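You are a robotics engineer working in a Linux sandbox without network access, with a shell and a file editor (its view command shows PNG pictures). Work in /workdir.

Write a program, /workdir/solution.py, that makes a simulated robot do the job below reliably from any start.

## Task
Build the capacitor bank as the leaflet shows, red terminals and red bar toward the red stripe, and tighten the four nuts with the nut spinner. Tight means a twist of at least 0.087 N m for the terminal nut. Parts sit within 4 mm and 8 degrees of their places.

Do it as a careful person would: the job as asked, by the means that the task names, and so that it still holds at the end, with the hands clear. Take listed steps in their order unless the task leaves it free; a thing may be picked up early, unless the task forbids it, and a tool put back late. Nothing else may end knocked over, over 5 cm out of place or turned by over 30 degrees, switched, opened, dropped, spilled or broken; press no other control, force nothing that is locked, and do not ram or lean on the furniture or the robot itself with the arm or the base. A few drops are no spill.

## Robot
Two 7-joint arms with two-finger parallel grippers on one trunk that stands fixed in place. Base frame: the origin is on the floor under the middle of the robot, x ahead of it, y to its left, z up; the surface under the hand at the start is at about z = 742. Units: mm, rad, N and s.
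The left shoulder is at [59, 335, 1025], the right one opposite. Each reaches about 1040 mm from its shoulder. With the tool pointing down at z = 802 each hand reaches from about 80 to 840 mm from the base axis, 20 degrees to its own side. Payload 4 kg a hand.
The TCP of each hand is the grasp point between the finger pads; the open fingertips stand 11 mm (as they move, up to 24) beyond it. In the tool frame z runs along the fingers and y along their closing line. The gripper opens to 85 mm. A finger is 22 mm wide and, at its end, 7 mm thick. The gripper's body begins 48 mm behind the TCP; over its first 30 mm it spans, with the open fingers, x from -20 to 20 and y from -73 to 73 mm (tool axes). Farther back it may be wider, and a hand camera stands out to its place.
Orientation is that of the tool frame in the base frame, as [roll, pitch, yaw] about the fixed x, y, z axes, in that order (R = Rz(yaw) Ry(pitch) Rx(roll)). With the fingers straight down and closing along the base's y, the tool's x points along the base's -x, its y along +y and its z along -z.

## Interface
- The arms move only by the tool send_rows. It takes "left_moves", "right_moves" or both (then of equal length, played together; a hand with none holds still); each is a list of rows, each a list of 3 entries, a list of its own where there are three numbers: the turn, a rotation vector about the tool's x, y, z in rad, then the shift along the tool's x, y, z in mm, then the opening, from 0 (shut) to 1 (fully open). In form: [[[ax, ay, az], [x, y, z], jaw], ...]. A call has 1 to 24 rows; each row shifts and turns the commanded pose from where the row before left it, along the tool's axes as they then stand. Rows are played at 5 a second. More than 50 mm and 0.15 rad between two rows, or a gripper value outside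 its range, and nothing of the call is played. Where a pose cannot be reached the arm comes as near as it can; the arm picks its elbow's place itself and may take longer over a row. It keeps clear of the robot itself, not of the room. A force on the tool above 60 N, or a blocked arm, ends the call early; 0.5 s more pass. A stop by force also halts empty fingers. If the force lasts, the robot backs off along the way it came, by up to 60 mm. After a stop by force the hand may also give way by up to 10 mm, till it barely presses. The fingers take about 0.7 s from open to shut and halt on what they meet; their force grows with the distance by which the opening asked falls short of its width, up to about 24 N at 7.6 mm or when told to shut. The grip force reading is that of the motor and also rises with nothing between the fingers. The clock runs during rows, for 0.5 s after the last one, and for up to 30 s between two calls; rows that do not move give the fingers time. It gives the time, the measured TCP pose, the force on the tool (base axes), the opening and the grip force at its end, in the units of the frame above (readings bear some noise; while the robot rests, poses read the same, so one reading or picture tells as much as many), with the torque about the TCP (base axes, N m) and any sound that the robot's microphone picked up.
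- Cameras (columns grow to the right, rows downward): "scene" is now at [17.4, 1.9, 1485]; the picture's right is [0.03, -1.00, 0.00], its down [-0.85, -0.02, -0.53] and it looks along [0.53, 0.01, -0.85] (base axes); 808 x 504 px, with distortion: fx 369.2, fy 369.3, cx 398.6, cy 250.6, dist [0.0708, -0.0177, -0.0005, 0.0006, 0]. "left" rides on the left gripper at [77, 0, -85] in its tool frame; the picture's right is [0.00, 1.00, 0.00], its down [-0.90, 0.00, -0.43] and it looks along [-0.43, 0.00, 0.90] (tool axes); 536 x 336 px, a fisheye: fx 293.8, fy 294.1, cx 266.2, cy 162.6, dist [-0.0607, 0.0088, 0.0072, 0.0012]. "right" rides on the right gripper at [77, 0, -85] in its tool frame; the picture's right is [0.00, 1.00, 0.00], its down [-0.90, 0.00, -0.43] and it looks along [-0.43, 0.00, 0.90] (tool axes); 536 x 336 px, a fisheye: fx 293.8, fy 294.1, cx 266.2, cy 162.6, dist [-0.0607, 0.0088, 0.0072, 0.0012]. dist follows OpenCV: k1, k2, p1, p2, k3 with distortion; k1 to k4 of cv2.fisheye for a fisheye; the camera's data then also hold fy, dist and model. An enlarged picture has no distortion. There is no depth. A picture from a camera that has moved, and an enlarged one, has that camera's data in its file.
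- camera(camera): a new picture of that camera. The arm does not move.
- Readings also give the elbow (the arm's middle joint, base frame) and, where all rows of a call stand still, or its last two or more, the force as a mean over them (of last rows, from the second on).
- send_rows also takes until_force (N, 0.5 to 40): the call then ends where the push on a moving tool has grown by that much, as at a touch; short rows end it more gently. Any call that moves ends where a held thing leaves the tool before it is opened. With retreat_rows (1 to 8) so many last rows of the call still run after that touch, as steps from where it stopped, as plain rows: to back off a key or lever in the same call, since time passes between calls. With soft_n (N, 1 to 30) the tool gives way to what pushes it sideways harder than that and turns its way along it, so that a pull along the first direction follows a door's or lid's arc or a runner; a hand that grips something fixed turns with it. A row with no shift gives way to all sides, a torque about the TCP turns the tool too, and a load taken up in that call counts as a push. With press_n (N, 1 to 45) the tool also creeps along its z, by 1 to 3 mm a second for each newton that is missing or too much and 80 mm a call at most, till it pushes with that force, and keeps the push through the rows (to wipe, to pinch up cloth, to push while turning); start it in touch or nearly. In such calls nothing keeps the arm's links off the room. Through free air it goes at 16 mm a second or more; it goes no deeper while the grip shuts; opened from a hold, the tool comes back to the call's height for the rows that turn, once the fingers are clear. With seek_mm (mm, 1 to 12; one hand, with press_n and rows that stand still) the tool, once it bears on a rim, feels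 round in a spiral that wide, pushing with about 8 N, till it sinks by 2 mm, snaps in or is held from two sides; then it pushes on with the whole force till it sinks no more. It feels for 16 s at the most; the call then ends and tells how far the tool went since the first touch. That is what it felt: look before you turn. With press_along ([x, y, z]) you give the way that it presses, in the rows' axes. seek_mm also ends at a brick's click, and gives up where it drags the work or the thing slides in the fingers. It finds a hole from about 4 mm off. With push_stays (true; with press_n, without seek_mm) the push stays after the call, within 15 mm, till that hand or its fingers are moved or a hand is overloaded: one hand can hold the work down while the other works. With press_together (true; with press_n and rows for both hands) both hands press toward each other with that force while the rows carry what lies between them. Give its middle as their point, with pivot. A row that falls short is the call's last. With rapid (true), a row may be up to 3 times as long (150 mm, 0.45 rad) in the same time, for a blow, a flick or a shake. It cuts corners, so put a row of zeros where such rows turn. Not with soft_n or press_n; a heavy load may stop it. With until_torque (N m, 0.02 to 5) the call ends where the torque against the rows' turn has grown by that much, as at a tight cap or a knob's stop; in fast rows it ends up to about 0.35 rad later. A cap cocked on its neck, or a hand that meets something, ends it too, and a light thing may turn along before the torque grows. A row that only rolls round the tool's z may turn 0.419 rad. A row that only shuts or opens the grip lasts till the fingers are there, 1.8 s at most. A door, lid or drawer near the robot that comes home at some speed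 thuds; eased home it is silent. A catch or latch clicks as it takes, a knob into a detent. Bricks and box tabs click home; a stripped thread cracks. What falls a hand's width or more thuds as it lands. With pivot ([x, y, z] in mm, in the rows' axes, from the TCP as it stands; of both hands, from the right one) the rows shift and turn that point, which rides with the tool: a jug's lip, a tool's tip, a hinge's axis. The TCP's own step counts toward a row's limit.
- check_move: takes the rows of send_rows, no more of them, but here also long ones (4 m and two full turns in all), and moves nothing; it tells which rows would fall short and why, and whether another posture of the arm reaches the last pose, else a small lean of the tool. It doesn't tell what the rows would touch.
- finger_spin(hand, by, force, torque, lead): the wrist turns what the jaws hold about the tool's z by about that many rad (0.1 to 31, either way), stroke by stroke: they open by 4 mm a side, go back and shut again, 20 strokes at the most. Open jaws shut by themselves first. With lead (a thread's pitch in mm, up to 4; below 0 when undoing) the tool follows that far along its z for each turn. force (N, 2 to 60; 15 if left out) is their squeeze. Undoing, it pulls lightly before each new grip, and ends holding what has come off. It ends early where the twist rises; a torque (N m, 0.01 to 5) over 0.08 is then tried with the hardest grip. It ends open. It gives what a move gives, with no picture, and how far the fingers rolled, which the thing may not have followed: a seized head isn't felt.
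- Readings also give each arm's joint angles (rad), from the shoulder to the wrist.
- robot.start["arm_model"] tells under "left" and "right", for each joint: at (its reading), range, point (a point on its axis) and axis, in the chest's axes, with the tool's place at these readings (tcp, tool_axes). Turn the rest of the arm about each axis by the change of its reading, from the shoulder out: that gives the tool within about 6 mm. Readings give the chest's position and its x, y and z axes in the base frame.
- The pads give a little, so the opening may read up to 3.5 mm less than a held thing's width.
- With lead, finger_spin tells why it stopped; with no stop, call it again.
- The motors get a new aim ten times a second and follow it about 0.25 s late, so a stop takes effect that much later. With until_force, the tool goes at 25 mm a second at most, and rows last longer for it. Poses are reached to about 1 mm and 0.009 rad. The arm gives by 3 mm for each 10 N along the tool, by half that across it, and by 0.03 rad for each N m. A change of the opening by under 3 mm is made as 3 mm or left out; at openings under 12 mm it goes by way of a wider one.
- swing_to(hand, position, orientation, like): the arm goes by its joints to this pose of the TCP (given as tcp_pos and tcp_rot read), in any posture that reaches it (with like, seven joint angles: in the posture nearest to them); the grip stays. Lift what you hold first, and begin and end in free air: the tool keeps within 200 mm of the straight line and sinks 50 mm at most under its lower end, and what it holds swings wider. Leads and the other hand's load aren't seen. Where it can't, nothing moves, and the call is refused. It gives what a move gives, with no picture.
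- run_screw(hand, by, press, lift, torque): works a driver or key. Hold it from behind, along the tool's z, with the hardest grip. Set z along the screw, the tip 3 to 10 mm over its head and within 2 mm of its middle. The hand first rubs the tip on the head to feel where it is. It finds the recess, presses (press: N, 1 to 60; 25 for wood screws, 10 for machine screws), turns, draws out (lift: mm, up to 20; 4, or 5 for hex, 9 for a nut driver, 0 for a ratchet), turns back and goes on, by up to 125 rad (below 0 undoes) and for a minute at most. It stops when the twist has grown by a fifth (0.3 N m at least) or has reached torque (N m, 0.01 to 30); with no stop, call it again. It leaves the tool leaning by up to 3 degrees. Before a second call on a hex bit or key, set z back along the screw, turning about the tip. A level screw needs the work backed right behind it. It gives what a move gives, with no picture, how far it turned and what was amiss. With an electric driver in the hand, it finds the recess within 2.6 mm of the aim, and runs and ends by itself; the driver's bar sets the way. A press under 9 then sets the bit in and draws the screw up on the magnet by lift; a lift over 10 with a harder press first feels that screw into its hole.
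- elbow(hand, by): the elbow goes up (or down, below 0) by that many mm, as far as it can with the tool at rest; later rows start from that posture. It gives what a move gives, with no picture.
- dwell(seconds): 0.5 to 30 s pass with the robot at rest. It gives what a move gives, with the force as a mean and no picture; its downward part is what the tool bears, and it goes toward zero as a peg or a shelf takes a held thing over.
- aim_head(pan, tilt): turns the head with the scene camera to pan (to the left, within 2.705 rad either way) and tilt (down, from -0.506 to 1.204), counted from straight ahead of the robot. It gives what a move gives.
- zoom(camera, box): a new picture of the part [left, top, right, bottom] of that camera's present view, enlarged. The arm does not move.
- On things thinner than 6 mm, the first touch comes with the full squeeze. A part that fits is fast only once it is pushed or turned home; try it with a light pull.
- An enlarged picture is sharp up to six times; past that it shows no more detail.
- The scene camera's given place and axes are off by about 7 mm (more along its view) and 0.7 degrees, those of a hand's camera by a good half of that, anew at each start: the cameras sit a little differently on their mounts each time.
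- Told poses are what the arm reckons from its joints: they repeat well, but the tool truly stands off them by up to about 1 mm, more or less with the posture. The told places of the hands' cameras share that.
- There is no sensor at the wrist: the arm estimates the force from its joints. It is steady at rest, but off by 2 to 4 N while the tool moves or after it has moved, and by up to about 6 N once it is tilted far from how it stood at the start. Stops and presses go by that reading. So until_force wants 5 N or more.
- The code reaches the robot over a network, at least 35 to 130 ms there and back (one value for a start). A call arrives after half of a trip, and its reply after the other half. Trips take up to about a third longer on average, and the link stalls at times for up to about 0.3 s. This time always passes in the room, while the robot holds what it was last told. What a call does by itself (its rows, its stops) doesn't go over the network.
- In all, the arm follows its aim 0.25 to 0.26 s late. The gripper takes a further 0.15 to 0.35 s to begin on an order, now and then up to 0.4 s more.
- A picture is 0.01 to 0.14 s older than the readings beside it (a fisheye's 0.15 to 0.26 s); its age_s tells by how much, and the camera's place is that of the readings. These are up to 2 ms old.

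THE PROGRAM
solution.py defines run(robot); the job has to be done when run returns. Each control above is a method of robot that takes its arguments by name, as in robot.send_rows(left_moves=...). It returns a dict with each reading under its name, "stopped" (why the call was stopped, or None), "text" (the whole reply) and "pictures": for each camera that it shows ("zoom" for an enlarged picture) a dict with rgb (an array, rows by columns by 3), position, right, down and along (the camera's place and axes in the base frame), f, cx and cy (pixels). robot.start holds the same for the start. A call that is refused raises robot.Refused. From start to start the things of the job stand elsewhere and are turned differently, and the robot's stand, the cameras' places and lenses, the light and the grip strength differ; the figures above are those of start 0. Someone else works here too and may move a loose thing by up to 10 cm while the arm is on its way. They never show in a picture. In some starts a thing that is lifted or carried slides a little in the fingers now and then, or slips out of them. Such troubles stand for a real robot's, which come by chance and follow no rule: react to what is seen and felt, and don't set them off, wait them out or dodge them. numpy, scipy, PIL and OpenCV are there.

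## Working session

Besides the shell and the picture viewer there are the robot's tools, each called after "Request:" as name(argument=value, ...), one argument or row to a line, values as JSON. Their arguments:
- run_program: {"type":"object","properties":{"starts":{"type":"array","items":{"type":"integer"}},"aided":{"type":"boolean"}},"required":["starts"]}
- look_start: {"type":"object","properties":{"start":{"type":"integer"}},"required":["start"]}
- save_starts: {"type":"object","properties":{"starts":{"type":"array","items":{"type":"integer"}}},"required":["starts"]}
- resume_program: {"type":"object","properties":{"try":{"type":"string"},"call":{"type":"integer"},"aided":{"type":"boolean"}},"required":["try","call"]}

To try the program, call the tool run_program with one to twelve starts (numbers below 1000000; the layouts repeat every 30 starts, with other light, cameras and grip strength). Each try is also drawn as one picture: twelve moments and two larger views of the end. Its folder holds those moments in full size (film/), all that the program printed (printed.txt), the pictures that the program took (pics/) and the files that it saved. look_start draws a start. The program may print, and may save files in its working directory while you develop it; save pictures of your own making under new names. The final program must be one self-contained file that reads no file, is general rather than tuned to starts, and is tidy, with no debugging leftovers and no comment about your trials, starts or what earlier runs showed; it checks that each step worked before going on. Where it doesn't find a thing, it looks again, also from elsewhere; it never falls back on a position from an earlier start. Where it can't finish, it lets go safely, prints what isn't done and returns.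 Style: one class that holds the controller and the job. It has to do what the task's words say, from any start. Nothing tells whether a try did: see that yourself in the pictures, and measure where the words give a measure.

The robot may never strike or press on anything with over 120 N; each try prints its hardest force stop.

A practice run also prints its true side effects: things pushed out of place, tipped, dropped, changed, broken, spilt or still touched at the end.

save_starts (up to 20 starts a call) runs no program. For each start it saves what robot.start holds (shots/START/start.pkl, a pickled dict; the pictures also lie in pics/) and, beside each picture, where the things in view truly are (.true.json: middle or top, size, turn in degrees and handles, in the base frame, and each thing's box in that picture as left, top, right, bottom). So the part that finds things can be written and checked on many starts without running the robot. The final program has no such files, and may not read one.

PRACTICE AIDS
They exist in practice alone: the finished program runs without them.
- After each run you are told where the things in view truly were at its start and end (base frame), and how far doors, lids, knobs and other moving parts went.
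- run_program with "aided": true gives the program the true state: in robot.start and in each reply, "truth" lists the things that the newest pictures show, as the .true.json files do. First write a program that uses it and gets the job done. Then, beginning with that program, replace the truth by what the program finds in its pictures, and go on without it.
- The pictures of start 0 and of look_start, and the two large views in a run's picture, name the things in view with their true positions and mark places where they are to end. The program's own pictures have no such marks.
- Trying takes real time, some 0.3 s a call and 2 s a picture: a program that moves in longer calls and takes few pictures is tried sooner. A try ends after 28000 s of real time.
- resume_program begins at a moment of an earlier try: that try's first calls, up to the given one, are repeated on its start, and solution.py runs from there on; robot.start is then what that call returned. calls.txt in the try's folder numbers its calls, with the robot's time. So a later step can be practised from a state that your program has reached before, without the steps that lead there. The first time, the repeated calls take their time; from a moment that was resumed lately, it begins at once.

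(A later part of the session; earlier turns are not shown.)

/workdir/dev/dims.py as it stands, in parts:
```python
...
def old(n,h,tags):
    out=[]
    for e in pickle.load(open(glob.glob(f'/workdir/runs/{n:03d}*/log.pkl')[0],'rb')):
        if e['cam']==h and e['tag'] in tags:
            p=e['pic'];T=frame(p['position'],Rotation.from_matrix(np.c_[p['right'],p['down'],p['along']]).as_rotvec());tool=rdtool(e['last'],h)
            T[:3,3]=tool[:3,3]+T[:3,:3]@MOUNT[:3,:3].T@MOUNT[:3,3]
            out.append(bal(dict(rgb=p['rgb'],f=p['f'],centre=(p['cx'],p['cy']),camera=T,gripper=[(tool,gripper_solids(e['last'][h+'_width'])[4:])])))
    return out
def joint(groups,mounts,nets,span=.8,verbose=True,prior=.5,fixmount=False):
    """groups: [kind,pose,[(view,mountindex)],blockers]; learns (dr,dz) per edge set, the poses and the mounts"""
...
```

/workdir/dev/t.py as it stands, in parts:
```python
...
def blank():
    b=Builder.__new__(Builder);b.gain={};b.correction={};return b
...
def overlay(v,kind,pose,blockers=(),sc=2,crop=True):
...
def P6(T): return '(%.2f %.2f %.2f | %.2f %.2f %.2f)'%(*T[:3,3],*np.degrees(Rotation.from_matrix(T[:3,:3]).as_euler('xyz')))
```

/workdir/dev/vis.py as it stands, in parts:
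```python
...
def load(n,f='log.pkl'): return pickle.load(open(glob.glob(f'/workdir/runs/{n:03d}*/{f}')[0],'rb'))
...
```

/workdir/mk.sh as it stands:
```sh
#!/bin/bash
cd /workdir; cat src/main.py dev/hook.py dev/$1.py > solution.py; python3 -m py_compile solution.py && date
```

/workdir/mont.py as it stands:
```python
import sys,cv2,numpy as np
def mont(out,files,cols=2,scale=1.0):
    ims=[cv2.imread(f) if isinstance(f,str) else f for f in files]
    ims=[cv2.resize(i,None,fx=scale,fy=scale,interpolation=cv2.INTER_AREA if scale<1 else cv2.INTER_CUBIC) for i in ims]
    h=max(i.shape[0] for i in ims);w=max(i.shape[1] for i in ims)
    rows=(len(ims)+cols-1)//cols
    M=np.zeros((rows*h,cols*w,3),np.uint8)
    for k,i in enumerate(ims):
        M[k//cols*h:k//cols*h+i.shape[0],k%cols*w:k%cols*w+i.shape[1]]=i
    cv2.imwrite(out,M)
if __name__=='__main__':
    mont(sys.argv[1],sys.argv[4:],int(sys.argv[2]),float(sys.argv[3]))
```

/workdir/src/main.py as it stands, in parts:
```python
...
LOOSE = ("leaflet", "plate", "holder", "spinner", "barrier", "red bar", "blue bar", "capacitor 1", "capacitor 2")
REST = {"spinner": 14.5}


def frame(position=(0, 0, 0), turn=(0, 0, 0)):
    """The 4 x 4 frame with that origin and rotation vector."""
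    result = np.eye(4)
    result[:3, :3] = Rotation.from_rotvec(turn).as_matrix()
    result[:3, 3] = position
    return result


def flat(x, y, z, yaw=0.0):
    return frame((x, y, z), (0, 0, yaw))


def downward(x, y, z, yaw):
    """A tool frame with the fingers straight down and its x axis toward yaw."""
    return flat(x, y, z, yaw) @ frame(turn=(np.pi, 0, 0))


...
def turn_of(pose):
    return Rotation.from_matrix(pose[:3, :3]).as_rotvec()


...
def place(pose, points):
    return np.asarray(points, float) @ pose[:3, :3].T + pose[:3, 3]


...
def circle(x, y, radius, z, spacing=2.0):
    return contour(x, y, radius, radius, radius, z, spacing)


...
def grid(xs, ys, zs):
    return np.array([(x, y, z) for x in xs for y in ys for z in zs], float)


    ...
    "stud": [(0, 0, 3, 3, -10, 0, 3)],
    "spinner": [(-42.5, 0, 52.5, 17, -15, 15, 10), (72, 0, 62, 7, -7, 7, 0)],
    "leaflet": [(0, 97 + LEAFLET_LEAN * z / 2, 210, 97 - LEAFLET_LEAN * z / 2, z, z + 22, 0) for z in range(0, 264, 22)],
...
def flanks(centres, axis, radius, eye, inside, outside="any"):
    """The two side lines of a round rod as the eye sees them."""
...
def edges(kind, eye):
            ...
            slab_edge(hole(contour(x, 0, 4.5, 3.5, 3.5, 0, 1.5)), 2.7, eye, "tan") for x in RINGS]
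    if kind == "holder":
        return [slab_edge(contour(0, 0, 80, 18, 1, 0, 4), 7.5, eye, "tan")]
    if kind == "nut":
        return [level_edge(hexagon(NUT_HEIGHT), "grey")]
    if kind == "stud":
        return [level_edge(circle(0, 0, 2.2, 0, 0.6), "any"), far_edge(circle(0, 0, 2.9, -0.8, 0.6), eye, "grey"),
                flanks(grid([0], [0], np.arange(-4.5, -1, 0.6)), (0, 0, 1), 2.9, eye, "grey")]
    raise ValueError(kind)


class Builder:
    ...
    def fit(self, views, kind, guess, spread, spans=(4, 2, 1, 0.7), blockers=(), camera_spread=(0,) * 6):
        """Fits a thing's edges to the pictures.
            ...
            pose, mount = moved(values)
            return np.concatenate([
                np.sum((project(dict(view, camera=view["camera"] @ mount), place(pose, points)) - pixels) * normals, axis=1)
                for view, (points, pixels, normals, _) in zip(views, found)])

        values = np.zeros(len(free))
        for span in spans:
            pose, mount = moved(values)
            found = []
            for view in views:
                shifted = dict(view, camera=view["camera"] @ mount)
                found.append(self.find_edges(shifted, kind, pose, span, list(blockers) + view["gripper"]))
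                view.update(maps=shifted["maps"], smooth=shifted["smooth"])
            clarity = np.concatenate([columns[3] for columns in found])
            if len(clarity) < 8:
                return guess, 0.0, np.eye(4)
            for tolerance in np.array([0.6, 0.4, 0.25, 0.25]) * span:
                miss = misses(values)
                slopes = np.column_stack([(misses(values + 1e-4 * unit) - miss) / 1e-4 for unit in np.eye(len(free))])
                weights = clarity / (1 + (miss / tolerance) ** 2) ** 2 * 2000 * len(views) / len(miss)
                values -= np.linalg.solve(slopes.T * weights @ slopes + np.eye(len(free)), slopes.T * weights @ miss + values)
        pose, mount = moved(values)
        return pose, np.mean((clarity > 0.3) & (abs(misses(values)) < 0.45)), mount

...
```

View /tmp/a.png

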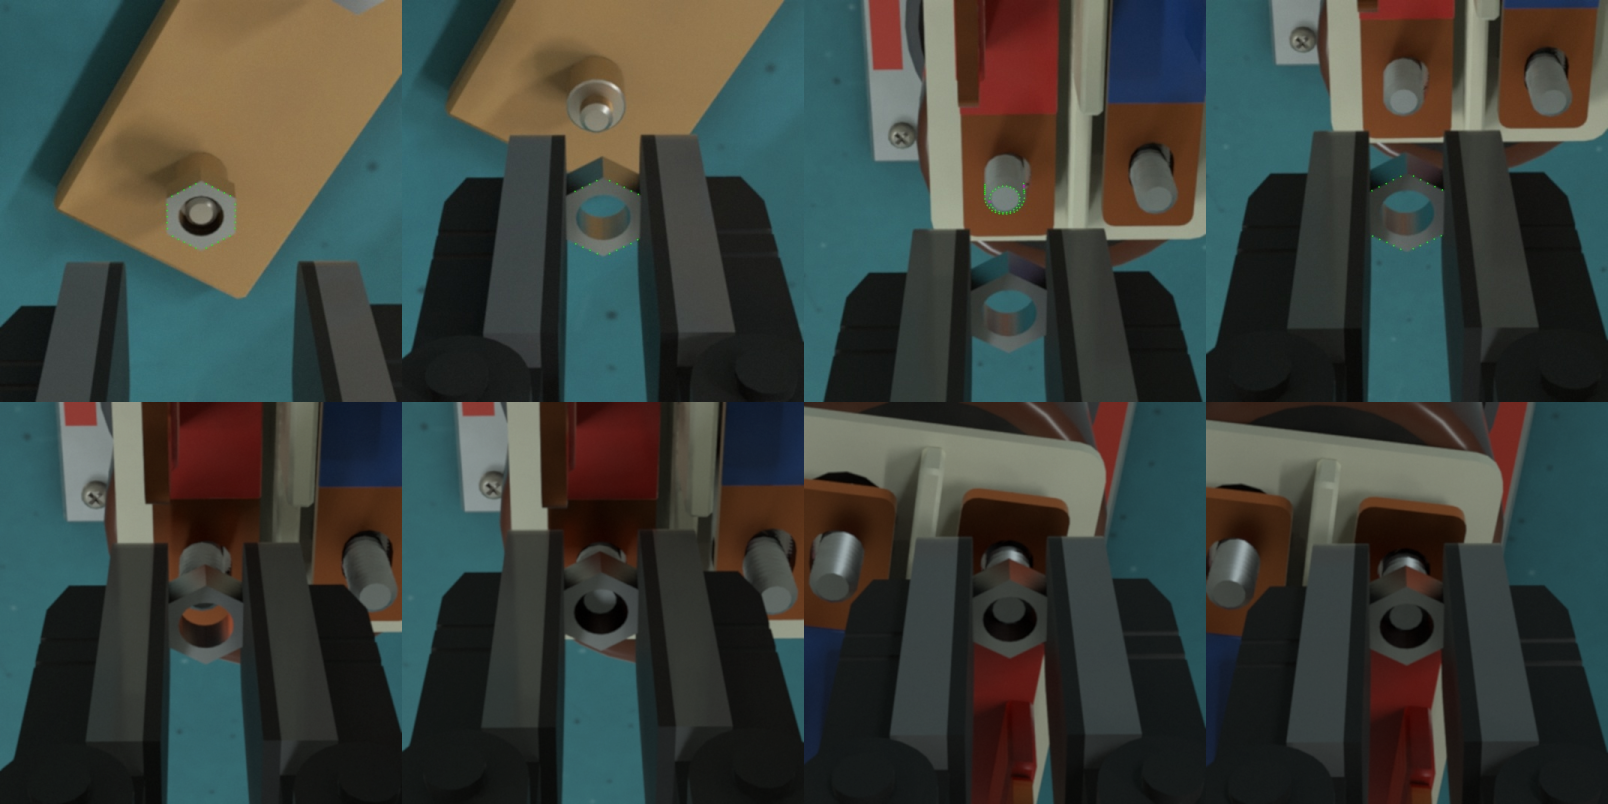

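```bash
cd /workdir; python3 - <<'E'
s=open('src/main.py').read()
s=s.replace('''    raise ValueError(kind)''','''    found = []
    for first, last, radii, colour in SPINNER_SIDES:
        stations = np.arange(first, last + 1, 2.0)
        radius = np.interp(stations, np.linspace(first, last, len(radii)), radii)
        found.append(flanks(grid(stations, [0], [0]), (1, 0, 0), radius, eye, colour))
    for x, radius, way, inside, outside in SPINNER_BANDS:
        points, normals = (place(frame(turn=(0, np.pi / 2, 0)), part) for part in circle(0, 0, radius, 0, radius / 7))
        points += (x, 0, 0)
        front = np.sum((eye - points)[:, 1:] * normals[:, 1:], axis=1) > 0.5 * norm((eye - points)[:, 1:], axis=1)
        found.append((points[front], np.cross((1, 0, 0), normals[front]), np.tile((way, 0.0, 0.0), (front.sum(), 1)), inside, outside))
    return found''')
s=s.replace('''REST = {"spinner": 14.5}
''','''REST = {"spinner": 14.5}

# The spinner's frame lies on its axis in the yellow collar, with x toward the socket.
SPINNER_REAR, SPINNER_TIP = -95.0, 134.0
SPINNER_SIDES = [(-86, -80, (16, 16.5), "yellow"), (-76, -16, (16.5, 16.5, 16.2, 14.5, 12.5), "dark"), (-9, 3, (12.5, 13.7), "yellow"),
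                 (16, 98, (3.5, 3.5), "grey"), (114, 132, (7.3, 7.3), "grey")]
SPINNER_BANDS = [(-79, 16, 1, "yellow", "dark"), (-12, 12.2, -1, "yellow", "dark"), (134, 7.2, 1, "grey", "any")]
''')
s=s.replace('"spinner": [(-42.5, 0, 52.5, 17, -15, 15, 10), (72, 0, 62, 7, -7, 7, 0)]','"spinner": [(-42.5, 0, 52.5, 17, -15, 15, 10), (122, 0, 12, 4.5, -4.5, 4.5, 0), (60, 0, 50, 2, -2, 2, 0)]')
open('src/main.py','w').write(s)
E
cd dev; cat > d4.py <<'E'
from dims import *
b=blank();R=lambda *a:Rotation.from_euler('xyz',a,degrees=True).as_rotvec();c=frame((-2.15,2.1,2.23),R(.23,.34,.18))
V=old(6,'right',('spin',));W=[dict(v,camera=v['camera']@c) for v in V]
P=flat(495,-202,756,np.radians(-7))@flat(-19.5,0,0)
P,q,_=b.fit(W,'spinner',P,(3,3,2,0,.03,.03),(4,3,2,1.5,1));print(P6(P),q)
Ps,_=joint([['spinner',P,[(v,0) for v in V],[]]],[c],None,1.5,prior=1,fixmount=True);print(P6(Ps[0]))
mont('/tmp/a.png',[overlay(v,'spinner',P,crop=False) for v in W],3,.5)
E
python3 d4.py
cat > ik.py <<'E'
from t import *
d=pickle.load(open('../shots/3/start.pkl','rb'));AM=d['arm_model']
def fk(h,q,full=False):
    m=AM[h];T=np.eye(4);pts=[]
    for a,p,x,q0 in zip(q,m['point'],m['axis'],m['at']):
        pts.append(place(T,p)+[0,0,1024.7]);T=T@frame(p)@frame(turn=np.array(x)/norm(x)*(a-q0))@frame(-np.array(p))
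    E=np.eye(4);E[:3,:3]=np.array(m['tool_axes']).T;E[:3,3]=m['tcp'];T=frame((0,0,1024.7))@T@E
    return (T,np.array(pts)) if full else T
def ik(h,G,q):
    q=np.array(q,float);q0=q.copy();e=lambda q:(lambda D:np.r_[D[:3,3]/300,turn_of(D)])(inv(fk(h,q))@G)
    for i in range(80):
        r=e(q);J=np.column_stack([(e(q+1e-5*u)-r)/1e-5 for u in np.eye(7)]);Jp=J.T@inv(J@J.T+1e-3*np.eye(6))
        dq=-Jp@r+(np.eye(7)-np.linalg.pinv(J)@J)@(q0-q)*.1*(i<60);q+=dq*min(1,.3/abs(dq).max())
    return q,norm(e(q))
if __name__=='__main__':
  for h,sg in(('right',1),('left',-1)):
    for H,psi in(((450,-20,1030),50),((450,-20,1030),70),((450,-20,1030),90),((420,0,1030),80)):
        H=np.array(H)*[1,sg,1];psi=np.radians(psi)*sg
        T0=downward(*H,psi+np.pi);q,_=ik(h,T0,[.7,.4,0,1.4,0,1.3,2.8*1] if 0 else [.68,.4,0,1.4,0,1.3,-2.5])
        G=T0@frame(turn=(0,-np.pi/2,0));out=[]
        qs=q.copy()
        for a in np.linspace(0,np.pi/2,7)[1:]: q,e=ik(h,T0@frame(turn=(0,-a,0)),q)
        path=np.array([fk(h,qs+(q-qs)*t)[:3,3] for t in np.linspace(0,1,9)])
        print(h,H,np.degrees(psi),'x',G[:3,0],'z',G[:3,2],'\n   q0',qs,'q',q,'%.3f'%e,'elbow',fk(h,q,1)[1][3],'dev',(path-H).min(0),(path-H).max(0))
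E
python3 ik.py
```

```text
(474.35 -199.94 754.84 | 0.00 2.17 -6.86) 0.4776536312849162
spinner [0 dr-0.03 dz+0.03 mad0.15 c0.9] [1 dr+0.08 dz+0.20 mad0.37 c1.0] [2 dr-0.20 dz-0.32 mad0.16 c1.0] [3 dr-0.53 dz+0.44 mad0.12 c0.9] [4 dr-0.05 dz+0.14 mad0.31 c0.8] [5 dr-0.30 dz+0.32 mad0.17 c0.9] [6 dr+0.06 dz+0.00 mad0.42 c0.0] [7 dr+0.37 dz-0.80 mad0.09 c1.0]
(474.57 -200.05 754.59 | 0.00 2.17 -6.84)
right [ 450  -20 1030] 50.0 x [-0. -0. -1.] z [ 0.64  0.77 -0.  ] 
   q0 [ 0.73  0.47  0.1   1.3  -0.05  1.38 -2.9 ] q [ 0.5   0.75  0.19  2.66 -2.61  1.86  0.02] 0.000 elbow [ 315.45 -198.18 1332.02] dev [-239.78   -0.    -44.23] [  0.   135.93  50.92]
right [ 450  -20 1030] 70.0 x [-0. -0. -1.] z [ 0.34  0.94 -0.  ] 
   q0 [ 0.68  0.47  0.03  1.3  -0.01  1.38 -2.58] q [-0.03  0.72 -0.12  2.4  -1.98  1.48  0.  ] 0.000 elbow [ 335.42 -343.33 1342.58] dev [-167.25   -0.    -56.71] [ 0.   68.42 13.91]
right [ 450  -20 1030] 90.0 x [-0. -0. -1.] z [ 0.  1. -0.] 
   q0 [ 0.64  0.47 -0.05  1.3   0.02  1.38 -2.26] q [-0.29  0.82 -0.41  2.05 -1.48  1.29 -0.33] 0.000 elbow [ 351.55 -422.15 1313.83] dev [-105.26   -2.1   -68.62] [ 0.   33.15  0.  ]
right [ 420    0 1030] 80.0 x [-0. -0. -1.] z [ 0.17  0.98 -0.  ] 
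   q0 [ 0.72  0.45 -0.02  1.33  0.01  1.36 -2.49] q [-0.08  0.73 -0.21  2.32 -1.81  1.41 -0.06] 0.000 elbow [ 338.7  -356.56 1338.87] dev [-151.17   -5.59  -59.07] [-0.   46.8   5.85]
left [ 450   20 1030] -50.0 x [-0.  0. -1.] z [ 0.64 -0.77 -0.  ] 
   q0 [ 0.73  0.47  0.1   1.3  -0.05  1.38 -2.9 ] q [ 0.5   0.75  0.19  2.66 -2.61  1.86  0.02] 0.000 elbow [ 315.62  198.11 1331.89] dev [-239.87 -135.96  -44.26] [ 0.    0.   50.96]
left [ 450   20 1030] -70.0 x [ 0.  0. -1.] z [ 0.34 -0.94 -0.  ] 
   q0 [ 0.68  0.47  0.03  1.3  -0.01  1.38 -2.58] q [-0.03  0.72 -0.12  2.4  -1.98  1.48  0.  ] 0.000 elbow [ 335.55  343.29 1342.5 ] dev [-167.31  -68.45  -56.73] [ 0.   -0.   13.92]
left [ 450   20 1030] -90.0 x [ 0.  0. -1.] z [-0. -1. -0.] 
   q0 [ 0.64  0.47 -0.05  1.3   0.02  1.38 -2.26] q [-0.29  0.82 -0.41  2.05 -1.48  1.29 -0.33] 0.000 elbow [ 351.63  422.14 1313.79] dev [-105.3   -33.17  -68.62] [-0.    2.09  0.  ]
left [ 420    0 1030] -80.0 x [ 0.  0. -1.] z [ 0.17 -0.98 -0.  ] 
   q0 [ 0.72  0.44 -0.02  1.33  0.01  1.36 -2.49] q [-0.08  0.73 -0.21  2.32 -1.81  1.41 -0.06] 0.000 elbow [ 338.82  356.53 1338.8 ] dev [-151.22  -46.82  -59.08] [-0.    5.59  5.86]
```

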